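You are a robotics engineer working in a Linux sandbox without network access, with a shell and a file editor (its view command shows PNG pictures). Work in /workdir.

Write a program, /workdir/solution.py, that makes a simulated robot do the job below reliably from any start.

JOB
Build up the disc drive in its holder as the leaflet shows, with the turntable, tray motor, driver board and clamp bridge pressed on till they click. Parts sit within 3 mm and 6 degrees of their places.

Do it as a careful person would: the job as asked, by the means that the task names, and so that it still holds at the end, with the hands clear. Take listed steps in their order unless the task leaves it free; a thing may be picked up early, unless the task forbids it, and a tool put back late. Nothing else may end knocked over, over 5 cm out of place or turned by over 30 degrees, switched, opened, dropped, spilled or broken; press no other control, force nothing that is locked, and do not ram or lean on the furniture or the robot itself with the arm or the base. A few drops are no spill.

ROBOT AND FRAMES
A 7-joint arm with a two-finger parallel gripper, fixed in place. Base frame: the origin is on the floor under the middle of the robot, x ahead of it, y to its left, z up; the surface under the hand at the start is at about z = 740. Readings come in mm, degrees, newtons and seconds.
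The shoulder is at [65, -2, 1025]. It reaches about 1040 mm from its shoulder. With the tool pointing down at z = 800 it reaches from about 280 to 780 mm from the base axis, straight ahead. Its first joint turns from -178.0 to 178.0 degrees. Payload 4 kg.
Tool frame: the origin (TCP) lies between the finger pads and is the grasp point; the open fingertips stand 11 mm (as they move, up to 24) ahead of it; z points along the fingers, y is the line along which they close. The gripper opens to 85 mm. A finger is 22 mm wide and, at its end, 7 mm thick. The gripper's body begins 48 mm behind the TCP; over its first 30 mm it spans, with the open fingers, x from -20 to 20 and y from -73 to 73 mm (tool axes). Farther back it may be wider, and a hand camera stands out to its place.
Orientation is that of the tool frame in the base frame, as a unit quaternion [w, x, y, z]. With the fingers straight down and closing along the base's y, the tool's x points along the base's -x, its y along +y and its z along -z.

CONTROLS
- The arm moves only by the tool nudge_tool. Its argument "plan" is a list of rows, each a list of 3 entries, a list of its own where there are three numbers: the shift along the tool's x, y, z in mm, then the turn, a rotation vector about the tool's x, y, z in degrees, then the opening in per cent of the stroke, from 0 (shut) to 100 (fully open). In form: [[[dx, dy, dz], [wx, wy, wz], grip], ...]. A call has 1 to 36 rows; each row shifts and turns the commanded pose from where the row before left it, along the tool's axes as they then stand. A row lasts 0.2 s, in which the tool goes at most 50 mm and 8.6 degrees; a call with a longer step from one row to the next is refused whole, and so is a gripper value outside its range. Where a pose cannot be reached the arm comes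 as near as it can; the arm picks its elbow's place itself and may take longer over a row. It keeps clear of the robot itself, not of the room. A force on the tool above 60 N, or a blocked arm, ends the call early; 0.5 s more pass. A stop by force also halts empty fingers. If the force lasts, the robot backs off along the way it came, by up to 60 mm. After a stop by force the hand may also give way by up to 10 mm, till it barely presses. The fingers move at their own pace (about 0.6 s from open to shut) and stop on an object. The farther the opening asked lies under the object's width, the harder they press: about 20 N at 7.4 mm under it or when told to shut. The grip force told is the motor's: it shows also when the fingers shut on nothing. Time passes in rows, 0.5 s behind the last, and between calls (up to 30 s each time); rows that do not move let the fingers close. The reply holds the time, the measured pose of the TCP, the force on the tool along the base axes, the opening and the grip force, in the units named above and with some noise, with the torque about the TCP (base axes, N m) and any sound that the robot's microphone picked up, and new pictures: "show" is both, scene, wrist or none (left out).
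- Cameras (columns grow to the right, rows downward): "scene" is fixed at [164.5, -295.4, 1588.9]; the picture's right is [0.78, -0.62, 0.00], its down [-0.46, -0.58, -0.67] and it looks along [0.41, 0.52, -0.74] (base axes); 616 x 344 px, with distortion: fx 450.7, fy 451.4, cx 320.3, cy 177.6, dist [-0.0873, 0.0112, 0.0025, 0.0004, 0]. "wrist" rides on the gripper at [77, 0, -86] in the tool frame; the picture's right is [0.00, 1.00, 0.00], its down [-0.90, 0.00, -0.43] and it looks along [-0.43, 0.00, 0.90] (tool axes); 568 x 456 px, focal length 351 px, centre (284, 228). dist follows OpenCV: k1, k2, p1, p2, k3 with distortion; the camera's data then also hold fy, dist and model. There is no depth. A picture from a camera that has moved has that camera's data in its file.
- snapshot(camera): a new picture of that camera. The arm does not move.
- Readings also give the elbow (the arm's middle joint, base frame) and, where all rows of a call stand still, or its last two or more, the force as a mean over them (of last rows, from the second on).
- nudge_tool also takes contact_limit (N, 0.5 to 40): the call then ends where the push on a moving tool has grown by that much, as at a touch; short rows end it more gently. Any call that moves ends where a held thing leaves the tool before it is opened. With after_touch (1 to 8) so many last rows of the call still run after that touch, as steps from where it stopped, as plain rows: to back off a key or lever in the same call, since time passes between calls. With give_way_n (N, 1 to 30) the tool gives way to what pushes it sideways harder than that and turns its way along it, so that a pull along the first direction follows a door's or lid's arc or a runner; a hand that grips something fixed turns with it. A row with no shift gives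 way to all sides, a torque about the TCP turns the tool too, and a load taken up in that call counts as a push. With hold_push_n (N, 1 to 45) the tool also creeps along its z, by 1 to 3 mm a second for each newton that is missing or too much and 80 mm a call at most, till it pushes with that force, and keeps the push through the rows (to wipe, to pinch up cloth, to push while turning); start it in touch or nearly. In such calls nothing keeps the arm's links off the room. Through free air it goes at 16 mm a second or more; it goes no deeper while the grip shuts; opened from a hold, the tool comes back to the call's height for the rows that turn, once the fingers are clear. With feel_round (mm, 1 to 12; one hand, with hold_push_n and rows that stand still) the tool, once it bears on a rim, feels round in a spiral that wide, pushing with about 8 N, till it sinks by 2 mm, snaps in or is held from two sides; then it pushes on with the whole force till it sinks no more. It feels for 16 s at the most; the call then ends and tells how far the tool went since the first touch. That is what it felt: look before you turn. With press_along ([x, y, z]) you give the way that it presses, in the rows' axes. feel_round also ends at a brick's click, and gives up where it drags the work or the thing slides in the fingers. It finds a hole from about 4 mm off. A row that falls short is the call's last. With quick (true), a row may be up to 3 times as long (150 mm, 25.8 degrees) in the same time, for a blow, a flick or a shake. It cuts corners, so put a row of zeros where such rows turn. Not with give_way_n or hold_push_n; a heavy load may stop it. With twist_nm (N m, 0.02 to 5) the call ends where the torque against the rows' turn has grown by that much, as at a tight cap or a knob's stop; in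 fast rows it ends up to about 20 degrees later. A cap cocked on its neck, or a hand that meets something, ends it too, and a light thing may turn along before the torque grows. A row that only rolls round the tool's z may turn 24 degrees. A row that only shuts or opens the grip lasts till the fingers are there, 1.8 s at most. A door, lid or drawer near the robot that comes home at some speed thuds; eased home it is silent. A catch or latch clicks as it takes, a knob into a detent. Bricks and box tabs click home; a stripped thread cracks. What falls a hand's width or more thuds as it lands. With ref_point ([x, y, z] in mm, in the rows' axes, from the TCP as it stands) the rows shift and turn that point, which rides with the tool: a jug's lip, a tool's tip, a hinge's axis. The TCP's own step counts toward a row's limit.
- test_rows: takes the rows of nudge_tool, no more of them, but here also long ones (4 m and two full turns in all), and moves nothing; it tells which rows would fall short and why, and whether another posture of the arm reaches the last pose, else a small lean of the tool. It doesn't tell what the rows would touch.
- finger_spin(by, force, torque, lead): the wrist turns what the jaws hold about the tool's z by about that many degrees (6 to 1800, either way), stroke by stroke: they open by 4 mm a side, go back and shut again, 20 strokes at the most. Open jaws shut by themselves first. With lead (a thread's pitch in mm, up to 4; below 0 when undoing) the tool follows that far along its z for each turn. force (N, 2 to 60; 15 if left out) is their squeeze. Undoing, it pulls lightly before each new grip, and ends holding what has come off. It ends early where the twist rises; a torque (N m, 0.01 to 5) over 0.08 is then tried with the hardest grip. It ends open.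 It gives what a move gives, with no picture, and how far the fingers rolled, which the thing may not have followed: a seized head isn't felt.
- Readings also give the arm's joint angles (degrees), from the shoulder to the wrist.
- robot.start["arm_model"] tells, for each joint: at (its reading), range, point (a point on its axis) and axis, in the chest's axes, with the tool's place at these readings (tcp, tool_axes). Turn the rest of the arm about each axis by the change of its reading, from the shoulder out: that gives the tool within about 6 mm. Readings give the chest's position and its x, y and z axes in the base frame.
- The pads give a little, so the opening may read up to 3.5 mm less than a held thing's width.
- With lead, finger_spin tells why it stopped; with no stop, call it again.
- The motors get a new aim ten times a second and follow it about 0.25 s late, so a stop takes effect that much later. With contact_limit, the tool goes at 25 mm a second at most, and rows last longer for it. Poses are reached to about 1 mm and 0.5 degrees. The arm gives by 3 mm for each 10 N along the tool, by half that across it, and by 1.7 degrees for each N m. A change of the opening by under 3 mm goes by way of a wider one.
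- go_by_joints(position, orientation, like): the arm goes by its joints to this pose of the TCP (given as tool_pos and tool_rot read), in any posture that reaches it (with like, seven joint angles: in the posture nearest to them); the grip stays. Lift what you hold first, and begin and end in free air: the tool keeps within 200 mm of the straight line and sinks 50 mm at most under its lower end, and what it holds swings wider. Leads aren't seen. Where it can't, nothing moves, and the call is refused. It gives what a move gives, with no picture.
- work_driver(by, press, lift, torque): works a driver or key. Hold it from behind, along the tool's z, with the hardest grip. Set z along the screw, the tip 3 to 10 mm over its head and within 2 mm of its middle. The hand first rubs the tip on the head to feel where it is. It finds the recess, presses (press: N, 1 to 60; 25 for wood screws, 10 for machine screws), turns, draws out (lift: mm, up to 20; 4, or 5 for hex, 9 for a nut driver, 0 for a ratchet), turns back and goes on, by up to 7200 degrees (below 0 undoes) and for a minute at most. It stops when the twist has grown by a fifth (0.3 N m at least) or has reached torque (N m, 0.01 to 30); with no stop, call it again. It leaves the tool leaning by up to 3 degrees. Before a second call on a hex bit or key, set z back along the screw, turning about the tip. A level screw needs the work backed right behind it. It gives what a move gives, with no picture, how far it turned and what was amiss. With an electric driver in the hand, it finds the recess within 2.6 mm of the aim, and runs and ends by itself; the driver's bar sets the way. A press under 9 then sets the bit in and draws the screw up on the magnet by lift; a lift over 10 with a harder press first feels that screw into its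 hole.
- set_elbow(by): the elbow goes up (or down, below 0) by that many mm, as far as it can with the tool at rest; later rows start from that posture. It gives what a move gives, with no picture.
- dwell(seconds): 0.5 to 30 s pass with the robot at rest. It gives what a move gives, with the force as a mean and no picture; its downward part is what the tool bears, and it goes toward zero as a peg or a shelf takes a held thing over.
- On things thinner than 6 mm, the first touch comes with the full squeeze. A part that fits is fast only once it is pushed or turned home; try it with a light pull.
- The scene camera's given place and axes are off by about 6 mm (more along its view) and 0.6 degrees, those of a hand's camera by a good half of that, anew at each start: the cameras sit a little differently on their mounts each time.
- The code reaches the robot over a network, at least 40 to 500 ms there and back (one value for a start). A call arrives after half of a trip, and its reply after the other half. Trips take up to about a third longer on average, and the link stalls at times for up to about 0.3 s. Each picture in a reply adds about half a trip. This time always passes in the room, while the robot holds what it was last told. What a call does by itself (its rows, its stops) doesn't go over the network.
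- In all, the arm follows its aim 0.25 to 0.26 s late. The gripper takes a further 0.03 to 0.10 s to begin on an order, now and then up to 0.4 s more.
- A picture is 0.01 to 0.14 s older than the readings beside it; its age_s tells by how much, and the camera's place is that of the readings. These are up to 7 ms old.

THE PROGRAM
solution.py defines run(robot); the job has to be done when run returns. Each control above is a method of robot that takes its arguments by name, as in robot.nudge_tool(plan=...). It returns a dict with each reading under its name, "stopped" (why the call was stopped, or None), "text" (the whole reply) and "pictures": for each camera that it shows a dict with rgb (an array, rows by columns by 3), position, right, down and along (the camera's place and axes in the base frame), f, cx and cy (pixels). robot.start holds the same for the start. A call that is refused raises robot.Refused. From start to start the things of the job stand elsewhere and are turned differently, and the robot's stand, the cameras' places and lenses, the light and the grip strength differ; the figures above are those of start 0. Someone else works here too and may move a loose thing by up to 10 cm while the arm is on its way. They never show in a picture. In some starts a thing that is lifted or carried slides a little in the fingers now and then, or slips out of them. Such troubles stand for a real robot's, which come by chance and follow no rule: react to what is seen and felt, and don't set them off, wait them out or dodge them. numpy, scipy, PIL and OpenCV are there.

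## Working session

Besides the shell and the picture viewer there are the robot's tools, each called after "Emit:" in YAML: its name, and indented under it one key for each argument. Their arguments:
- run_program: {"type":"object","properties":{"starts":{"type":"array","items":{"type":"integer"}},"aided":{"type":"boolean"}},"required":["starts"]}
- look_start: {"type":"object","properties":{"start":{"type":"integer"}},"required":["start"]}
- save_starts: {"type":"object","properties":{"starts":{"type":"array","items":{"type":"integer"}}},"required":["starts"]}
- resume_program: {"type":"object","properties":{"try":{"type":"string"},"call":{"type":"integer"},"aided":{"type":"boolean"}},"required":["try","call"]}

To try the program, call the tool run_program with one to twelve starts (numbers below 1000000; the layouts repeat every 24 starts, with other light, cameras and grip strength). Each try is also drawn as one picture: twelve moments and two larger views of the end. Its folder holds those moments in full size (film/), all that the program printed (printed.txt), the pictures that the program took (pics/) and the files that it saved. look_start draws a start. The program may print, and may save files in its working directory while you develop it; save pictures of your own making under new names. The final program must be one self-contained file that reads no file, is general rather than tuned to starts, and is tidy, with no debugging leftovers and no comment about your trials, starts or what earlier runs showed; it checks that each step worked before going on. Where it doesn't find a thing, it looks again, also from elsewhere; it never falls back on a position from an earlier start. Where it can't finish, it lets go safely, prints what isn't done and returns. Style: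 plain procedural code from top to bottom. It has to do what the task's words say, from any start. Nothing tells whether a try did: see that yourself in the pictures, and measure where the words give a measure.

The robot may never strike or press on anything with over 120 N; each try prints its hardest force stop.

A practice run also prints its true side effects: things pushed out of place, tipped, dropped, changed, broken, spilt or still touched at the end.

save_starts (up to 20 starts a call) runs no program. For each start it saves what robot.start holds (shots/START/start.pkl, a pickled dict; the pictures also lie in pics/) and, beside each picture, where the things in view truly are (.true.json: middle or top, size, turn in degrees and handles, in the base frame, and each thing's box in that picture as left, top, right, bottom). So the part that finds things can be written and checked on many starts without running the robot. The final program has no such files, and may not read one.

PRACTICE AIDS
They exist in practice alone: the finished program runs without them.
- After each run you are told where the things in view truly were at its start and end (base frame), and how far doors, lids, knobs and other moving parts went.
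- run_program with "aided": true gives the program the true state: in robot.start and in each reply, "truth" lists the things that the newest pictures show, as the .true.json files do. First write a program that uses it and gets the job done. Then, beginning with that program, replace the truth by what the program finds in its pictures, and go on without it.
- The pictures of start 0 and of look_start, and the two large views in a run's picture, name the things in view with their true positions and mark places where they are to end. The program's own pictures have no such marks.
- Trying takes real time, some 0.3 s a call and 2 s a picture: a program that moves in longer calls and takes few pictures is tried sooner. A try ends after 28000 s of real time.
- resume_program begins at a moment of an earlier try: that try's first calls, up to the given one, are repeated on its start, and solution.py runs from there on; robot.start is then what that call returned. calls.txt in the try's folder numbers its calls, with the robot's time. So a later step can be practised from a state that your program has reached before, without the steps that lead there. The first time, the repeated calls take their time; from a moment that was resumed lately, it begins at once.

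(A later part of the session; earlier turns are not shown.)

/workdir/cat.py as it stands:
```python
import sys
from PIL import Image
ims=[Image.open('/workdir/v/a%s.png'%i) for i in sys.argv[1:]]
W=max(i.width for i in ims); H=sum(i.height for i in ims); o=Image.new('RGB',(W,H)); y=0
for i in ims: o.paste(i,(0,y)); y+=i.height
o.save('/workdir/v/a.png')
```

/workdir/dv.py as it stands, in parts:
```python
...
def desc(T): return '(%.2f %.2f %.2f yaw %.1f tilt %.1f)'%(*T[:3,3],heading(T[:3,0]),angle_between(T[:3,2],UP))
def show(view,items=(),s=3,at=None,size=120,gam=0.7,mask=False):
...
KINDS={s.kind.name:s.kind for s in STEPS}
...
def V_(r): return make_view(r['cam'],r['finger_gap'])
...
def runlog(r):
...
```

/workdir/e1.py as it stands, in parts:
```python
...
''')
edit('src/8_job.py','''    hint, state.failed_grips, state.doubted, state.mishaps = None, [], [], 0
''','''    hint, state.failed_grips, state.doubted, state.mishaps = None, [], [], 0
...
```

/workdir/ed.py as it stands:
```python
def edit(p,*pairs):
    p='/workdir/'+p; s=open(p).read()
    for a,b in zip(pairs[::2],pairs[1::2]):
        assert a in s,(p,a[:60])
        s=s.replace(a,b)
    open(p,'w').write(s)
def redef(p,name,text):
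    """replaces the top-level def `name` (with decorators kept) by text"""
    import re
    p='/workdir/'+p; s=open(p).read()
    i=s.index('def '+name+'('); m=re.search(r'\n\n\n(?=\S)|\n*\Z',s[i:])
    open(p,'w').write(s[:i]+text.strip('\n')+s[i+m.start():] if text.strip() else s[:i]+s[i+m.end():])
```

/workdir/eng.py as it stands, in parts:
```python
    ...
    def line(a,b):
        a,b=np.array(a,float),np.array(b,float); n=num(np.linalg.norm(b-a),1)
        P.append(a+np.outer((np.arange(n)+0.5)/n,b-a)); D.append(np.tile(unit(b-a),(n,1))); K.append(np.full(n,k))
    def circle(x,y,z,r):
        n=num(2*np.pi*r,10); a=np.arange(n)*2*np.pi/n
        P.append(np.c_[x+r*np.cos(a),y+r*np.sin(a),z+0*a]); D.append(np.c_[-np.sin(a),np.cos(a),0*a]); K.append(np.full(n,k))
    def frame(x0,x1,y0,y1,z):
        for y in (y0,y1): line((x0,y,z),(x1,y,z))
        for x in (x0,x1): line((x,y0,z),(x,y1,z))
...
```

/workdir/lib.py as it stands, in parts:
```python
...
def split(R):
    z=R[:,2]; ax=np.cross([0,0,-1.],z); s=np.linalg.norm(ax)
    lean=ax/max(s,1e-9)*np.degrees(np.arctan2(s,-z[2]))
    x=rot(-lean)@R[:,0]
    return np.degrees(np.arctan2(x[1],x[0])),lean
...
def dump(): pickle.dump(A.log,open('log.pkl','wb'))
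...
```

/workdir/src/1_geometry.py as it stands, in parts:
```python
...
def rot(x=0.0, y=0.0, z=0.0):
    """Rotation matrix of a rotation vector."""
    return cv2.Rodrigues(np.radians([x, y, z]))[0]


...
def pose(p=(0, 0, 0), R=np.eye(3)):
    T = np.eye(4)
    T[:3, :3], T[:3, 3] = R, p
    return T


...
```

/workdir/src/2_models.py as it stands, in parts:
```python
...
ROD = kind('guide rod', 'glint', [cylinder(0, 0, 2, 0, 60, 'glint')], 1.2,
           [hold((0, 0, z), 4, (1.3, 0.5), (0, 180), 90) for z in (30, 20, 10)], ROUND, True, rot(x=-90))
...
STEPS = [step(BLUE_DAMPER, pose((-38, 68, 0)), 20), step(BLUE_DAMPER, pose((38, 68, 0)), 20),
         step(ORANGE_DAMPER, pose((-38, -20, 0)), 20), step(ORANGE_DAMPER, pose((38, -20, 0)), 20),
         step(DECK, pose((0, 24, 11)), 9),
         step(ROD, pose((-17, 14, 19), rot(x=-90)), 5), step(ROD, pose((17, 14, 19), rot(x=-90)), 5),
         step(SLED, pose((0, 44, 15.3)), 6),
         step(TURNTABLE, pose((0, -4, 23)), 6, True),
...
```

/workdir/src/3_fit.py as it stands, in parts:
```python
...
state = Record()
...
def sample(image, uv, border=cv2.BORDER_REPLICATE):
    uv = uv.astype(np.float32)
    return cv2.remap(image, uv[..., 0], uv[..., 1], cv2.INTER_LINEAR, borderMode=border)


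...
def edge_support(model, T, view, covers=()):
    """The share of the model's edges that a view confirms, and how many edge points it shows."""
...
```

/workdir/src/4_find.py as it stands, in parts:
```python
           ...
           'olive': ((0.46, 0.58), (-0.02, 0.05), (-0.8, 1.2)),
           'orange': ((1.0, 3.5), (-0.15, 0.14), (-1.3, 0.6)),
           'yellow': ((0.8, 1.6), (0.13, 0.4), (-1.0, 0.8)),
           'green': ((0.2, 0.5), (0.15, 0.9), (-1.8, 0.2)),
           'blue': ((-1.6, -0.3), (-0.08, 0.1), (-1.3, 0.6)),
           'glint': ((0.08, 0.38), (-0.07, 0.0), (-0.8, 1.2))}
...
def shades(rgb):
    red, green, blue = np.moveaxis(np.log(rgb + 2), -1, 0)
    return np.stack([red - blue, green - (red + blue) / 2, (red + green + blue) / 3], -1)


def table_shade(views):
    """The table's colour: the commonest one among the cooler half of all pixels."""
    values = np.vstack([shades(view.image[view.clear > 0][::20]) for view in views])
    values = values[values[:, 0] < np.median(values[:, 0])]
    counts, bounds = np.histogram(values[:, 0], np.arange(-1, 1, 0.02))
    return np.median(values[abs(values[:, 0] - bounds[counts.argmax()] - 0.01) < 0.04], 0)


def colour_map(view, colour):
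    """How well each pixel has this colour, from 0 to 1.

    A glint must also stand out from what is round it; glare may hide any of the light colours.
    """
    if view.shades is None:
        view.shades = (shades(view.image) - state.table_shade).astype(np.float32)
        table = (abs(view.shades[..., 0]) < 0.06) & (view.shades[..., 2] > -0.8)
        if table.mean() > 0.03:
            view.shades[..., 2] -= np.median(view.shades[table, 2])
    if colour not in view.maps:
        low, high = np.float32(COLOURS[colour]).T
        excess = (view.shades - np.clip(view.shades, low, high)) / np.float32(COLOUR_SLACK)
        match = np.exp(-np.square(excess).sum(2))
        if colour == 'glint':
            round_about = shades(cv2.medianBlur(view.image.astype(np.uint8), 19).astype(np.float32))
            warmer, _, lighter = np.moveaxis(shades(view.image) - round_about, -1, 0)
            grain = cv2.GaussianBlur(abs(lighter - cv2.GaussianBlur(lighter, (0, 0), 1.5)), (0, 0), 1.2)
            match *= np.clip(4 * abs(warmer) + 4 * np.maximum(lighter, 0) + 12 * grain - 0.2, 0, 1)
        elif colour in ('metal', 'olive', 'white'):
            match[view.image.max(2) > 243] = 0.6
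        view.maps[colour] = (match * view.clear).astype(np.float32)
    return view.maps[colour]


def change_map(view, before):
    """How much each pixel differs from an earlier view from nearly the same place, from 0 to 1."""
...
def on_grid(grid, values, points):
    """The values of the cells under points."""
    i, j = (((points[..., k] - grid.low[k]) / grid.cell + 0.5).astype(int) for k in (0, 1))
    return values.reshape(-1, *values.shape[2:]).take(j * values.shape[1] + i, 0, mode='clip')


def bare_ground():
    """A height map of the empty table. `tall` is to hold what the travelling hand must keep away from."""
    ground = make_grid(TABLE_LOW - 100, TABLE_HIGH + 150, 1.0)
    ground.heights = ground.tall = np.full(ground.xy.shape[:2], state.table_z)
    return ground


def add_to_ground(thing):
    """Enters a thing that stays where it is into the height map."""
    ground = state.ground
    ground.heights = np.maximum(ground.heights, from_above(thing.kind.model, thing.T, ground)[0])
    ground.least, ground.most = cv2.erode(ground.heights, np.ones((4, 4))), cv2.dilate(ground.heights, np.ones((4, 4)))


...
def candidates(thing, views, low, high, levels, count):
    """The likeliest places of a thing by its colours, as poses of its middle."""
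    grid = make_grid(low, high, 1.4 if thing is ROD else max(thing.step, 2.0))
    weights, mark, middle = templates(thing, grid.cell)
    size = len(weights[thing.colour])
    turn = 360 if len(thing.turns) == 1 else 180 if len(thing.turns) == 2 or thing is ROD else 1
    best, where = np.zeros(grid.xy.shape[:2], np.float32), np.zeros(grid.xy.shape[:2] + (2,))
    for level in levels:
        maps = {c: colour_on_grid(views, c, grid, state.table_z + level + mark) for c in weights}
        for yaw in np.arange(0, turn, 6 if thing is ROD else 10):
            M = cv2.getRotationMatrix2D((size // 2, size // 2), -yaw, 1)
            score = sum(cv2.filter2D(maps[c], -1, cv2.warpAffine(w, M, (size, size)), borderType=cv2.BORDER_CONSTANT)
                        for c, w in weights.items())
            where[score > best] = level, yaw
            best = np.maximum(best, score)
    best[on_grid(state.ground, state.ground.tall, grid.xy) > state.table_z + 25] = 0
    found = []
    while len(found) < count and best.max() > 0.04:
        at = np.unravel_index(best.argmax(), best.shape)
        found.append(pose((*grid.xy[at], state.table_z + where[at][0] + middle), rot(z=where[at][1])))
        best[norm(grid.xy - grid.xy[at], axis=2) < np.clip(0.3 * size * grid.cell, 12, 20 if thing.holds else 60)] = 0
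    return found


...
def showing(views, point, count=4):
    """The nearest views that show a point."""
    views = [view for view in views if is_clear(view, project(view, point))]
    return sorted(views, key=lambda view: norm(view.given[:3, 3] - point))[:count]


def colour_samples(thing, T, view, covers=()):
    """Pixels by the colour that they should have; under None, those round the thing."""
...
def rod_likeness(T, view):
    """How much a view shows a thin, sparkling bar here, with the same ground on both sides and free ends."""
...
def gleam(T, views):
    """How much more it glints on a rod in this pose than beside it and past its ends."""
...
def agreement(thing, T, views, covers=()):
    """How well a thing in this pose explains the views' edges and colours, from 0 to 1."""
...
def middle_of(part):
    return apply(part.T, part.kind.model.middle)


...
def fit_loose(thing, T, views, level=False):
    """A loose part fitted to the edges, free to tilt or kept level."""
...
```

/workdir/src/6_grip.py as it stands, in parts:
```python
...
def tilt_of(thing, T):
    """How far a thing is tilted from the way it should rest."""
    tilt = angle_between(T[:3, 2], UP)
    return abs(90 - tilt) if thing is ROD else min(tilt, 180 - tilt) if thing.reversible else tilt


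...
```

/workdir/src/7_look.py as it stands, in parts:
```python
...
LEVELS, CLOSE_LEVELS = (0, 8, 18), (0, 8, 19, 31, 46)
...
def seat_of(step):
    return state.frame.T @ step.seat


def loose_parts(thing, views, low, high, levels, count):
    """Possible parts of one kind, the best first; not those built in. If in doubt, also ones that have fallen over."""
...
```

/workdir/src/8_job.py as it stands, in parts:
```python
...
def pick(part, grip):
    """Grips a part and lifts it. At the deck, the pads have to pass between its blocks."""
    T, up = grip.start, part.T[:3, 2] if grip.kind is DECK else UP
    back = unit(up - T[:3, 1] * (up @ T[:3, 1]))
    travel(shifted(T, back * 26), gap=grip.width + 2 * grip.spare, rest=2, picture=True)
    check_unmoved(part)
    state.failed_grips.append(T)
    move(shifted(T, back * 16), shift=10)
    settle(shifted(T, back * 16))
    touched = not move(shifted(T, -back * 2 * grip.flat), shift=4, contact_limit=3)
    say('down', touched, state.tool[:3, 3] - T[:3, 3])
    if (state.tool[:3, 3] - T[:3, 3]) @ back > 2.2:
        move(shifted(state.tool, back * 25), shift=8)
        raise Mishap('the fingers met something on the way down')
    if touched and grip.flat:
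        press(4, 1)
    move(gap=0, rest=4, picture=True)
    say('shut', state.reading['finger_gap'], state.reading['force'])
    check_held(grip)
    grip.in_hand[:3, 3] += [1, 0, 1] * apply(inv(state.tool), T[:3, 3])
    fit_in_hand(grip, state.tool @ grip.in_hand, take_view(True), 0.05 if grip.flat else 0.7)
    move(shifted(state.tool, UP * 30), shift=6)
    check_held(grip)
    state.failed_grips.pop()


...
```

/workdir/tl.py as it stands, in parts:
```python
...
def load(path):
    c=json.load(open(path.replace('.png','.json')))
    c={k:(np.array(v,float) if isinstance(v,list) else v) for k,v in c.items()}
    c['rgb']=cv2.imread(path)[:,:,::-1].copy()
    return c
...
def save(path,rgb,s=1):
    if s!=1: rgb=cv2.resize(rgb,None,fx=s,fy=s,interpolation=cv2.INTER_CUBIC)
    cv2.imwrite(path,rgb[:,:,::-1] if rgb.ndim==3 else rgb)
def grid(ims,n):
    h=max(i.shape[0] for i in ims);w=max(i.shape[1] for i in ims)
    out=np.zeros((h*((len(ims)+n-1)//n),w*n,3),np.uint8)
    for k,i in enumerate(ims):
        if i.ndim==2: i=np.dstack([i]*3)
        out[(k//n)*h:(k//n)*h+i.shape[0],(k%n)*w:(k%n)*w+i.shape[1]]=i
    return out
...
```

View /workdir/v/a.png

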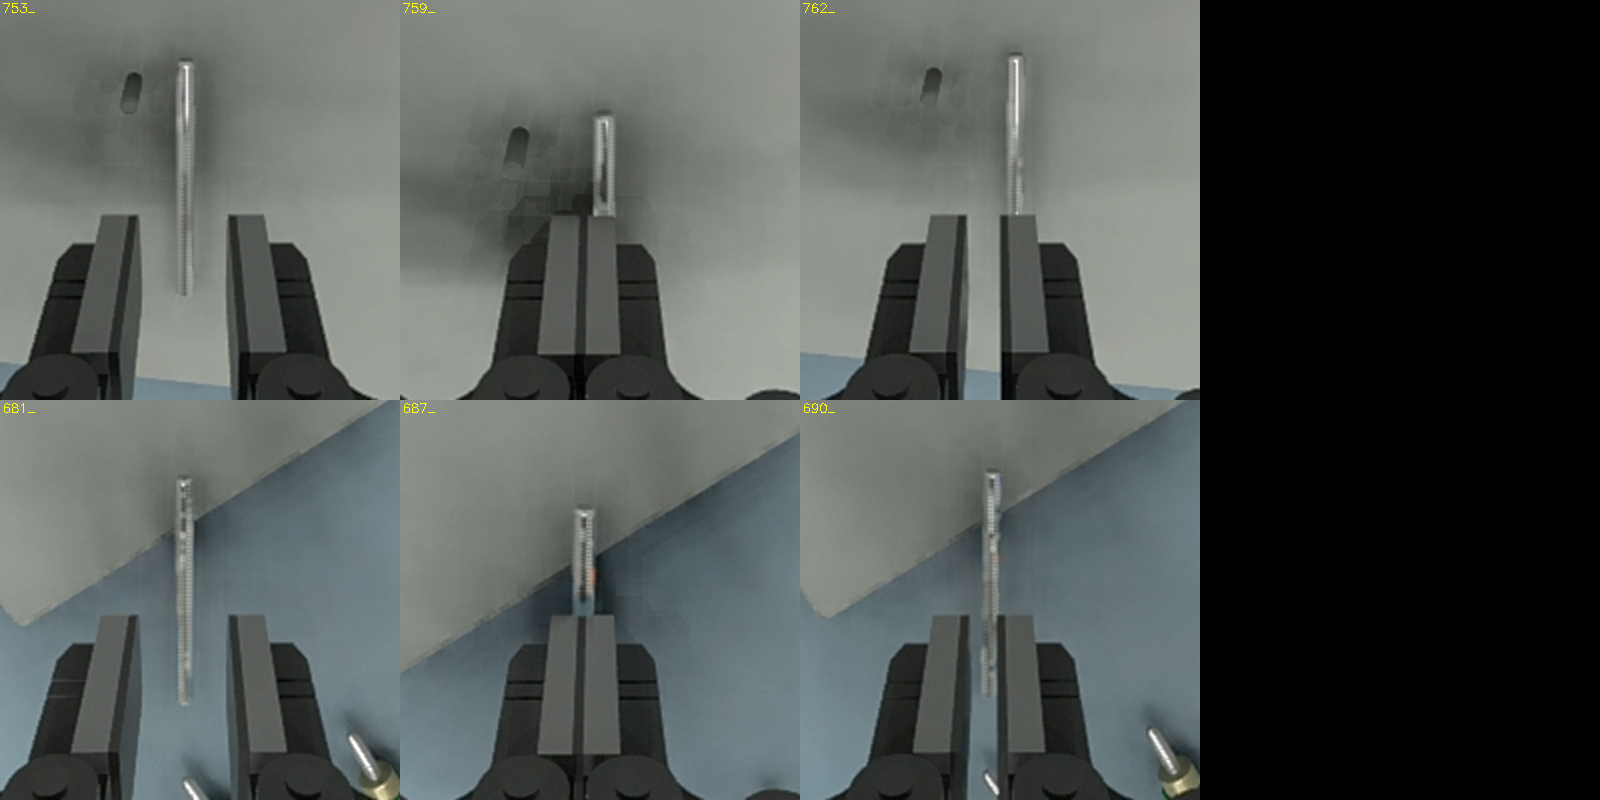

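```bash
cd /workdir; export OMP_NUM_THREADS=1 OPENBLAS_NUM_THREADS=1; python - <<'E'
from ed import *
edit('src/8_job.py','-back * 2 * grip.flat','-back * 4 * grip.flat')
E
cat > t27.py <<'E'
# t27.py RUN kind placed x y z c0 c1 : replays the search on logged views (triples) between two calls
from dv import *
L=runlog(sys.argv[1]); K=KINDS[sys.argv[2]]; p=np.array(list(map(float,sys.argv[4:7]))); state.mishaps=1
for st in STEPS[:int(sys.argv[3])]:
    state.placed.append(Record(kind=st.kind,T=seat_of(st))); state.covers.append(state.placed[-1]); add_to_ground(state.placed[-1])
E=[e for e in L if int(sys.argv[7])<=e['call']<=int(sys.argv[8]) and 'cam' in e and e['tag'] in('view','found','frame')]
print([(e['call'],e['tag'][0],(e['tool'][:3,3]).round().astype(int).tolist()) for e in E][:14])
V=[V_(e) for e in E]
near=showing(V,p,4); ims=[]
print('cands',[T[:3,3].round().tolist() for T in candidates(K,V,p[:2]-130,p[:2]+130,CLOSE_LEVELS,6)])
F=loose_parts(K,V,p[:2]-130,p[:2]+130,CLOSE_LEVELS,3)
print([(round(f.score,2),middle_of(f).round().tolist(),round(tilt_of(K,f.T))) for f in F])
for v in near:
    ims.append(show(v,[(K.model,f.T) for f in F[:1]],s=2,at=p,size=170))
for v in near:
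    m=np.uint8(255*colour_map(v,K.colour)); v2=Record(**vars(v)); v2.image=np.dstack([m]*3).astype(np.float32); ims.append(show(v2,s=2,at=p,size=170))
save('v/a.png',grid(ims,len(near)))
E
python t27.py 022_start2 "guide rod" 5 565 -85 750 698 701; cp v/a.png v/a1.png; awk -F: '$1>=205 && $1<=215' runs/022_start7/say.txt | cut -c1-170;  python t27.py 022_start7 "orange damper" 3 445 70 747 222 245; cp v/a.png v/a2.png; python cat.py 1 2
```

```text
[(698, 'v', [461, -118, 837]), (699, 'v', [538, -74, 839]), (700, 'v', [478, -9, 837]), (701, 'f', [493, 70, 851])]
cands [[562.0, -85.0, 750.0], [665.0, 34.0, 742.0], [499.0, 2.0, 742.0], [589.0, 31.0, 742.0], [516.0, 43.0, 761.0], [543.0, 43.0, 761.0]]
[(np.float64(0.46), [564.0, -84.0, 750.0], 0), (np.float64(0.03), [499.0, -2.0, 742.0], 0), (np.float64(0.01), [548.0, 36.0, 769.0], 3), (np.float64(0.01), [525.0, 35.0, 769.0], 10), (np.float64(0.0), [588.0, 24.0, 750.0], 0), (np.float64(0.0), [670.0, 25.0, 750.0], 0)]
205:459/94 down False [-0.   -0.26 -1.39]
206:460/94 shut 14.40 [-0.1, 0.4, -0.7]
206:460/94 in hand 14.40 0.56 [-0.4   0.15 -0.  ]
209:465/94 NOTE dropped IN
209:465/94 MISHAP test drop
[(222, 'f', [544, 146, 856]), (223, 'f', [459, 174, 852]), (224, 'v', [315, -186, 958]), (226, 'v', [345, -59, 963]), (228, 'v', [347, 82, 971]), (229, 'v', [315, 212, 959]), (230, 'v', [327, 355, 955]), (231, 'v', [417, 334, 950]), (232, 'v', [407, 196, 953]), (233, 'v', [400, 70, 948]), (234, 'v', [397, -50, 950]), (236, 'v', [406, -176, 949]), (238, 'v', [533, -185, 952]), (240, 'v', [528, -53, 949])]
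cands [[549.0, 188.0, 753.0], [445.0, 70.0, 745.0], [409.0, 38.0, 745.0], [407.0, 62.0, 745.0], [405.0, 50.0, 745.0], [551.0, 174.0, 791.0]]
[(np.float64(0.33), [445.0, 69.0, 745.0], 0), (np.float64(0.07), [403.0, 42.0, 749.0], 90), (np.float64(0.01), [542.0, 195.0, 762.0], 84)]
```

View /workdir/v/a.png

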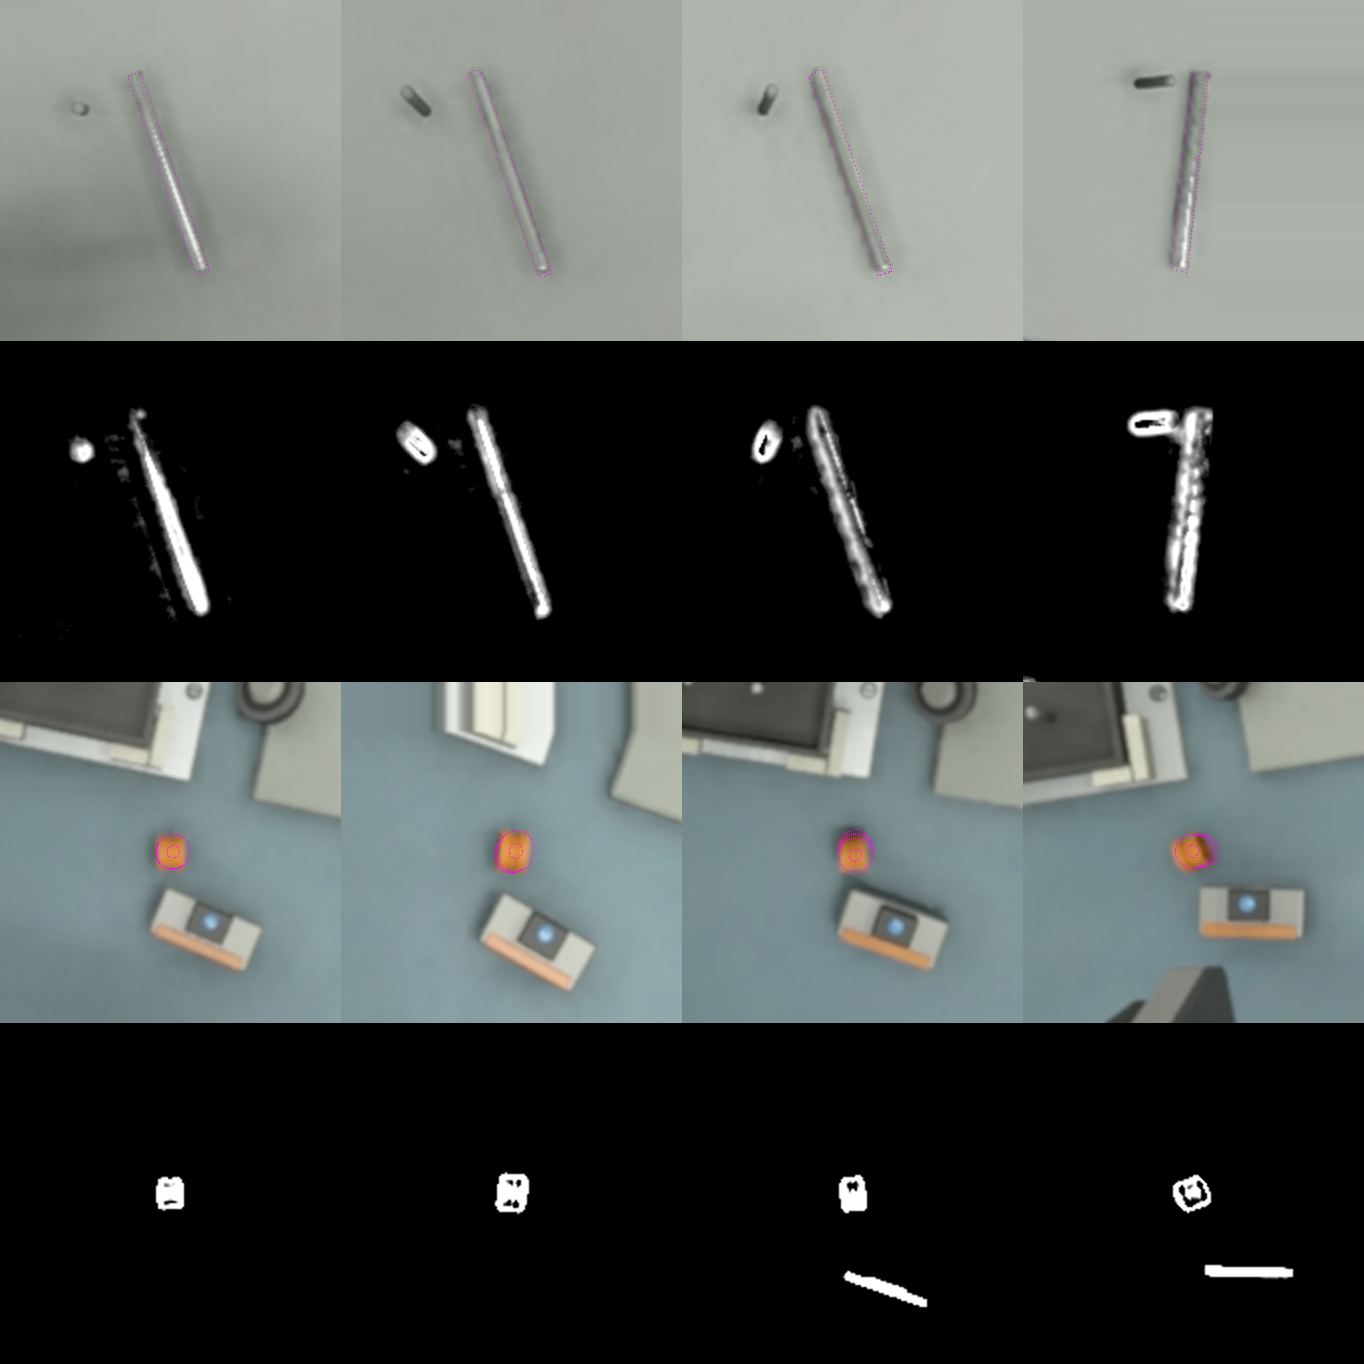

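```bash
cd /workdir; export OMP_NUM_THREADS=1 OPENBLAS_NUM_THREADS=1; python t27.py 022_start2 "guide rod" 5 565 -85 750 698 700 | tail -1;  python t27.py 022_start7 "orange damper" 3 445 70 747 247 262 | head -1; python - <<'E'
from dv import *
L=runlog('022_start7'); print([(e['call'],e['tool'][:3,3].round().astype(int).tolist()) for e in L if e['call']>=210 and e['tool'][2,3]<900])
E
```

```text
[(np.float64(0.03), [696.0, -11.0, 750.0], 0), (np.float64(0.02), [498.0, 0.0, 742.0], 0), (np.float64(0.02), [518.0, 37.0, 760.0], 16), (np.float64(0.01), [551.0, 47.0, 742.0], 0), (np.float64(0.01), [546.0, -99.0, 750.0], 0), (np.float64(0.0), [558.0, -100.0, 750.0], 0)]
[(247, 'v', [646, 80, 948]), (248, 'v', [647, -60, 950]), (250, 'v', [653, -189, 950]), (251, 'v', [393, 4, 852]), (252, 'v', [435, 69, 844]), (253, 'v', [374, 115, 852]), (254, 'v', [489, -251, 836]), (255, 'v', [572, -228, 836]), (256, 'v', [532, -150, 837]), (257, 'v', [491, -259, 836]), (258, 'v', [575, -236, 836]), (259, 'v', [533, -160, 840]), (260, 'v', [369, -137, 958]), (262, 'v', [361, -3, 958])]
[(212, [490, 68, 851]), (213, [541, 141, 851]), (214, [460, 176, 852]), (215, [472, 42, 837]), (216, [531, 117, 838]), (217, [446, 150, 838]), (218, [395, 3, 854]), (219, [438, 68, 842]), (220, [373, 112, 854]), (221, [490, 68, 851]), (222, [544, 146, 856]), (223, [459, 174, 852]), (251, [393, 4, 852]), (252, [435, 69, 844]), (253, [374, 115, 852]), (254, [489, -251, 836]), (255, [572, -228, 836]), (256, [532, -150, 837]), (257, [491, -259, 836]), (258, [575, -236, 836]), (259, [533, -160, 840]), (286, [395, 8, 858]), (287, [433, 69, 841]), (288, [376, 115, 853]), (289, [489, -252, 838]), (290, [571, -229, 836]), (291, [537, -153, 834]), (297, [497, 127, 870])]
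```

```bash
cd /workdir; export OMP_NUM_THREADS=1 OPENBLAS_NUM_THREADS=1; python t27.py 022_start7 "orange damper" 3 445 70 747 218 220 | tail -2; cp v/a.png v/a1.png; python t27.py 022_start2 "guide rod" 5 565 -85 750 698 700 | tail -2 | head -1;  cp v/a.png v/a2.png; python cat.py 1; cat > t28.py <<'E'
from dv import *
L=runlog('022_start2'); V=[V_(e) for e in L if 698<=e['call']<=700]; p=np.array([565,-85,750.])
T=pose((564.5,-84.5,750),rot(z=100)@ROD.lying)@pose(-ROD.model.middle)
print([(rod_likeness(T,v),gleam(T,[v])) for v in V], agreement(ROD,T,V))
print(fit_loose(ROD,T,V,True).score)
for T in candidates(ROD,V,p[:2]-130,p[:2]+130,CLOSE_LEVELS,6): print(desc(T))
E
python t28.py
```

```text
cands [[445.0, 70.0, 745.0], [407.0, 62.0, 745.0], [405.0, 50.0, 745.0], [409.0, 38.0, 745.0], [419.0, 54.0, 764.0], [457.0, 72.0, 791.0]]
[(np.float64(0.2), [445.0, 70.0, 745.0], 0), (np.float64(0.06), [406.0, 55.0, 746.0], 90)]
cands [[564.0, -85.0, 742.0], [537.0, 43.0, 761.0], [516.0, 43.0, 761.0], [499.0, 2.0, 742.0], [544.0, -89.0, 742.0], [693.0, -11.0, 742.0]]
[(np.float64(0.6475517062228876), np.float32(0.66969323)), (np.float64(0.8279955237047038), np.float32(0.71348864)), (np.float64(0.0), np.float32(0.29353586))] 0.3929065261501744
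0.46201135157384265
(563.80 -84.80 741.90 yaw 102.0 tilt 0.0)
(537.20 42.60 760.90 yaw 90.0 tilt 0.0)
(516.20 42.60 760.90 yaw 90.0 tilt 0.0)
(499.40 2.00 741.90 yaw 0.0 tilt 0.0)
(544.20 -89.00 741.90 yaw 108.0 tilt 0.0)
(692.60 -10.60 741.90 yaw 0.0 tilt 0.0)
```

View /workdir/v/a.png

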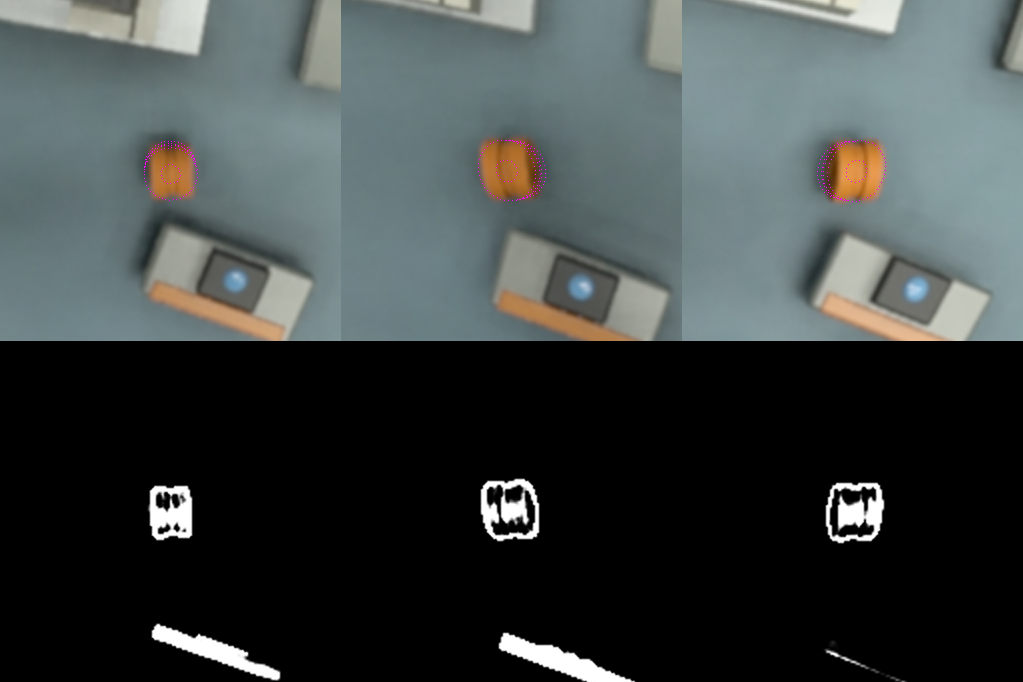

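```bash
cd /workdir; export OMP_NUM_THREADS=1 OPENBLAS_NUM_THREADS=1; cat > t29.py <<'E'
# colour statistics on found parts
from dv import *
out={}
for d in sorted(glob.glob('runs/02[012]_*/log.pkl')):
    r=d.split('/')[1]; L=runlog(r)
    for e in L:
        if e['tag']=='found' and 'cam' in e:
            K=KINDS[e['kind']]; v=V_(e); colour_map(v,'table')
            if edge_support(K.model,e['T'],v)[0]<0.45: continue
            for c,uv in colour_samples(K,e['T'],v).items():
                if c and len(uv)>10: out.setdefault((K.name,c),{}).setdefault(r,[]).append((sample(v.shades,uv[None])[0],sample(colour_map(v,c),uv[None])[0]))
pickle.dump(out,open('v/col.pkl','wb'))
for k,R in out.items():
    print(k,' '.join('%.2f'%np.concatenate([m for s,m in x]).mean() for x in R.values()))
import matplotlib
E
python t29.py 2>&1 | grep -v -i -E "traceback|file|import|module"; python - <<'E'
import pickle,numpy as np,cv2
out=pickle.load(open('/workdir/v/col.pkl','rb'))
im=np.zeros((500,1400,3),np.uint8)
for k,col in ((('orange damper','orange'),(0,128,255)),(('blue damper','blue'),(255,128,0)),(('double gear','yellow'),(0,255,255)),(('laser sled','orange'),(200,200,255)),(('driver board','green'),(0,255,0))):
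    S=np.vstack([s for x in out[k].values() for s,m in x]); S=S[::1+len(S)//6000]
    for w,g,l in S: cv2.circle(im,(int(600+w*150),int(400-g*250)),0,col,-1)
for w in range(-4,6): cv2.line(im,(600+w*150,0),(600+w*150,499),(70,70,70)); cv2.putText(im,str(w),(600+w*150,490),0,0.5,(255,255,255))
for g in (0,0.5,1): cv2.line(im,(0,int(400-g*250)),(1399,int(400-g*250)),(70,70,70))
cv2.imwrite('/workdir/v/a.png',im)
E
```

```text
('blue damper', 'blue') 0.91 0.93 0.96 0.91 0.95 0.93 0.95 0.94
('orange damper', 'orange') 0.76 0.71 0.91 0.85 0.74 0.85 0.82
('motor deck', 'metal') 0.95 0.99 0.95 0.95
('motor deck', 'olive') 0.59 0.91 0.91 0.93
('motor deck', 'black') 0.83 0.93 0.95 0.87
('guide rod', 'glint') 0.86 0.77 0.71
('laser sled', 'black') 0.79
('laser sled', 'blue') 0.74
('laser sled', 'orange') 0.60
('laser sled', 'metal') 0.78
('turntable', 'grey') 1.00
('turntable', 'black') 0.67Traceback (most recent call last):
  File "<stdin>", line 5, in <module>
KeyError: ('double gear', 'yellow')
```

View /workdir/v/a.png

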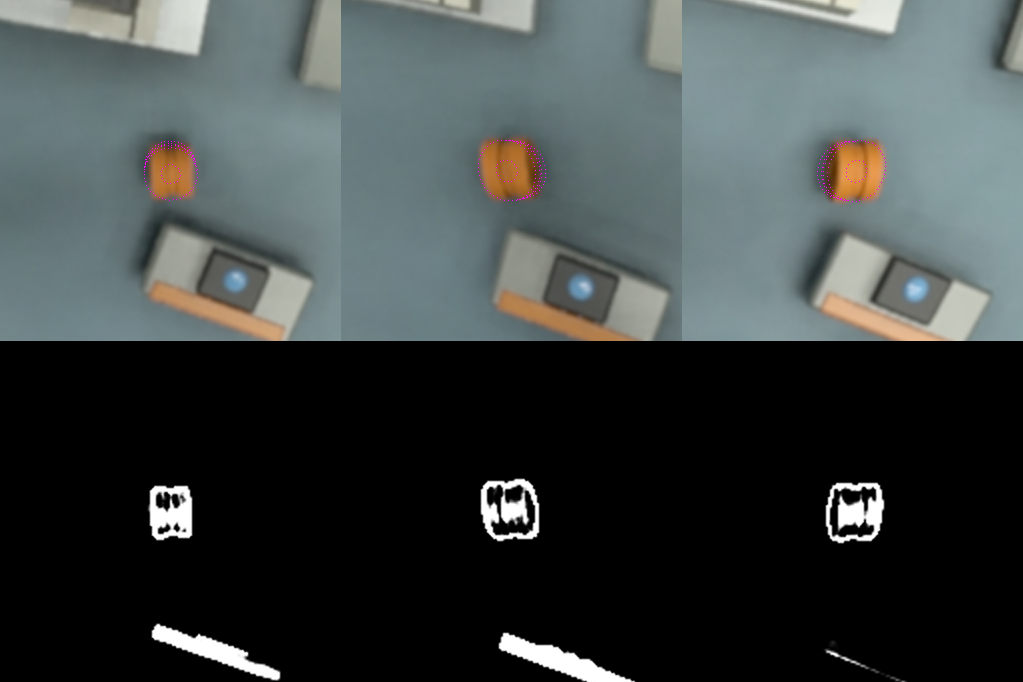

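```bash
cd /workdir; export OMP_NUM_THREADS=1 OPENBLAS_NUM_THREADS=1; sed -i "s/e\['tag'\]=='found'/e['tag'] in('found','before','seat')/; s/^import matplotlib//; s/K=KINDS\[e\['kind'\]\]/K=KINDS.get(e['kind']) or KINDS[next(k for k in KINDS if e['kind'] in k)]/" t29.py; python t29.py; cat > t30.py <<'E'
import pickle,numpy as np,cv2
out=pickle.load(open('/workdir/v/col.pkl','rb'))
im=np.zeros((500,1400,3),np.uint8)
for k,col in ((('orange damper','orange'),(0,128,255)),(('blue damper','blue'),(255,128,0)),(('double gear','yellow'),(0,255,255)),(('laser sled','orange'),(200,200,255)),(('driver board','green'),(0,255,0))):
    S=np.vstack([s for x in out[k].values() for s,m in x]); S=S[::1+len(S)//6000]
    for w,g,l in S: cv2.circle(im,(int(600+w*150),int(400-g*250)),0,col,-1)
    print(k,np.percentile(S[:,2],[1,10,50,99]))
for w in range(-4,6): cv2.line(im,(600+w*150,0),(600+w*150,499),(70,70,70)); cv2.putText(im,str(w),(600+w*150,490),0,0.5,(255,255,255))
for g in (0,0.5,1): cv2.line(im,(0,int(400-g*250)),(1399,int(400-g*250)),(70,70,70))
cv2.imwrite('/workdir/v/a.png',im)
E
python t30.py
```

```text
('blue damper', 'blue') 0.89 0.96 0.86 0.89 0.91 0.84 0.86 0.88 0.91 0.75 0.86 0.87 0.91 0.92
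('orange damper', 'orange') 0.78 0.89 0.79 0.85 0.73 0.72 0.73 0.63 0.83 0.79 0.61 0.75 0.78
('motor deck', 'metal') 0.95 0.89 0.93 0.86 0.93 0.86 0.95 0.98 0.91 0.96
('motor deck', 'olive') 0.87 0.84 0.89 0.84 0.78 0.83 0.78 0.91 0.84 0.92
('motor deck', 'black') 0.88 0.89 0.62 0.87 0.81 0.37 0.84 0.88 0.87 0.88
('guide rod', 'glint') 0.87 0.87 0.89 0.88 0.80 0.87 0.83 0.87 0.84
('laser sled', 'metal') 0.49 0.58 0.61 0.65 0.75
('laser sled', 'orange') 0.62 0.76 0.73 0.67 0.65
('laser sled', 'black') 0.81 0.80 0.77 0.86 0.81
('laser sled', 'blue') 0.75 0.73 0.45 0.52 0.77
('turntable', 'black') 0.91 0.89 0.87 0.90 0.82 0.73
('turntable', 'grey') 0.93 0.92 1.00 0.84 0.97 0.98
('large gear', 'white') 0.89 0.90 0.87 0.89 0.84
('tray motor', 'olive') 0.80 0.92 0.74 0.92 0.93
('tray motor', 'yellow') 0.38 0.62 0.54 0.62 0.65
('double gear', 'yellow') 0.94 0.64 0.96 0.96 0.86
('driver board', 'green') 0.66 0.80 0.77 0.71
('driver board', 'white') 0.81 0.83 0.88 0.86
('driver board', 'black') 0.20 0.43 0.45 0.63
('clamp bridge', 'metal') 0.96 0.90 0.96 0.95
('disc clamper', 'metal') 0.92 0.98 0.98
('disc clamper', 'white') 0.61 0.81 0.62
('orange damper', 'orange') [-2.04674709 -1.41079998 -0.50830138  0.14795506]
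('blue damper', 'blue') [-2.13310811 -1.38961978 -0.45919451  0.10930028]
('double gear', 'yellow') [-1.80932868 -1.09919136 -0.01011487  0.38618439]
('laser sled', 'orange') [-0.98473729 -0.80029842 -0.28271964  0.39734329]
('driver board', 'green') [-2.00256923 -1.57641512 -1.09334743  0.09163987]
```

View /workdir/v/a.png

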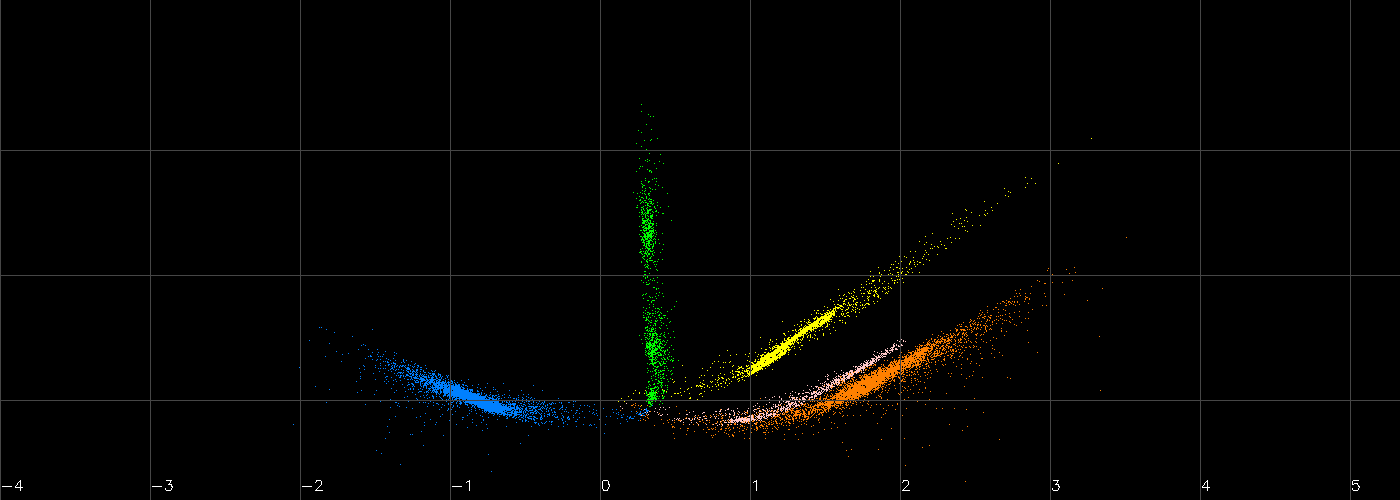

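```bash
cd /workdir; export OMP_NUM_THREADS=1 OPENBLAS_NUM_THREADS=1; cat > e1.py <<'E'
from ed import *
edit('src/4_find.py',
"'orange': ((1.0, 3.5), (-0.15, 0.14), (-1.3, 0.6))","'orange': ((1.0, 1.3), (-0.2, 0.08), (-1.5, 0.7))",
"'yellow': ((0.8, 1.6), (0.13, 0.4), (-1.0, 0.8))","'yellow': ((0.8, 1.3), (0.1, 0.35), (-1.2, 0.8))",
"'green': ((0.2, 0.5), (0.15, 0.9), (-1.8, 0.2))","'green': ((0.2, 0.5), (0.15, 1.2), (-1.9, 0.2))",
"'blue': ((-1.6, -0.3), (-0.08, 0.1), (-1.3, 0.6))","'blue': ((-0.9, -0.3), (-0.12, 0.1), (-1.6, 0.6))",
'''        view.shades = (shades(view.image) - state.table_shade).astype(np.float32)
''','''        view.shades = toned_down(shades(view.image) - state.table_shade)
''',
'''def table_shade(''','''def toned_down(values):
    """Shades with very strong warm or cool colours brought back to a common strength."""
    excess = values[..., :1] - np.clip(values[..., :1], -0.9, 1.3)
    return np.float32(values - excess * (1, 0, 0) - abs(excess) * (0, 0.37, -0.33))


def table_shade(''',
'''            where[score > best] = level, yaw
''','''            score *= floor < state.table_z + level + 4
            where[score > best] = level, yaw
''',
'''    for level in levels:
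        maps''','''    floor = on_grid(state.ground, state.ground.least, grid.xy)
    for level in levels:
        maps''',
'''    best[on_grid(state.ground, state.ground.tall, grid.xy) > state.table_z + 25] = 0
''','''    best[on_grid(state.ground, state.ground.tall, grid.xy) > state.table_z + 25] = 0
''',
"    ground.heights = ground.tall = np.full","    ground.heights = ground.least = ground.tall = np.full")
E
python e1.py; python t27.py 022_start7 "orange damper" 3 445 70 747 218 220 | tail -1;  python t27.py 022_start2 "guide rod" 5 565 -85 750 698 700 | tail -1
cat > t31.py <<'E'
# t31.py RUN:placed ... : change maps of the frame views after a mishap
from dv import *
ims=[]
for a in sys.argv[1:]:
    r,n=a.split(':'); L=runlog(r); E=[e for e in L if e['tag']=='frame' and e['placed']==int(n)]
    B=[V_(e) for e in E[:3]]; N=[V_(e) for e in E[3:6]]
    for v,b in list(zip(N,B))[:2]:
        ims+=[show(v,s=1,at=state.frame.T[:3,3],size=380)]; v2=Record(**vars(v)); v2.image=np.dstack([255*change_map(v,b)]*3); ims.append(show(v2,s=1,at=state.frame.T[:3,3],size=380,gam=1))
save('v/a.png',grid(ims,4))
E
python t31.py 022_start11:5 022_start2:5 022_start11:4
```

```text
[(np.float64(0.35), [445.0, 70.0, 745.0], 0), (np.float64(0.06), [406.0, 55.0, 746.0], 90)]
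[(np.float64(0.46), [564.0, -85.0, 750.0], 0), (np.float64(0.02), [498.0, 0.0, 742.0], 0), (np.float64(0.02), [518.0, 37.0, 760.0], 16), (np.float64(0.01), [551.0, 47.0, 742.0], 0), (np.float64(0.0), [585.0, 30.0, 750.0], 5)]
```

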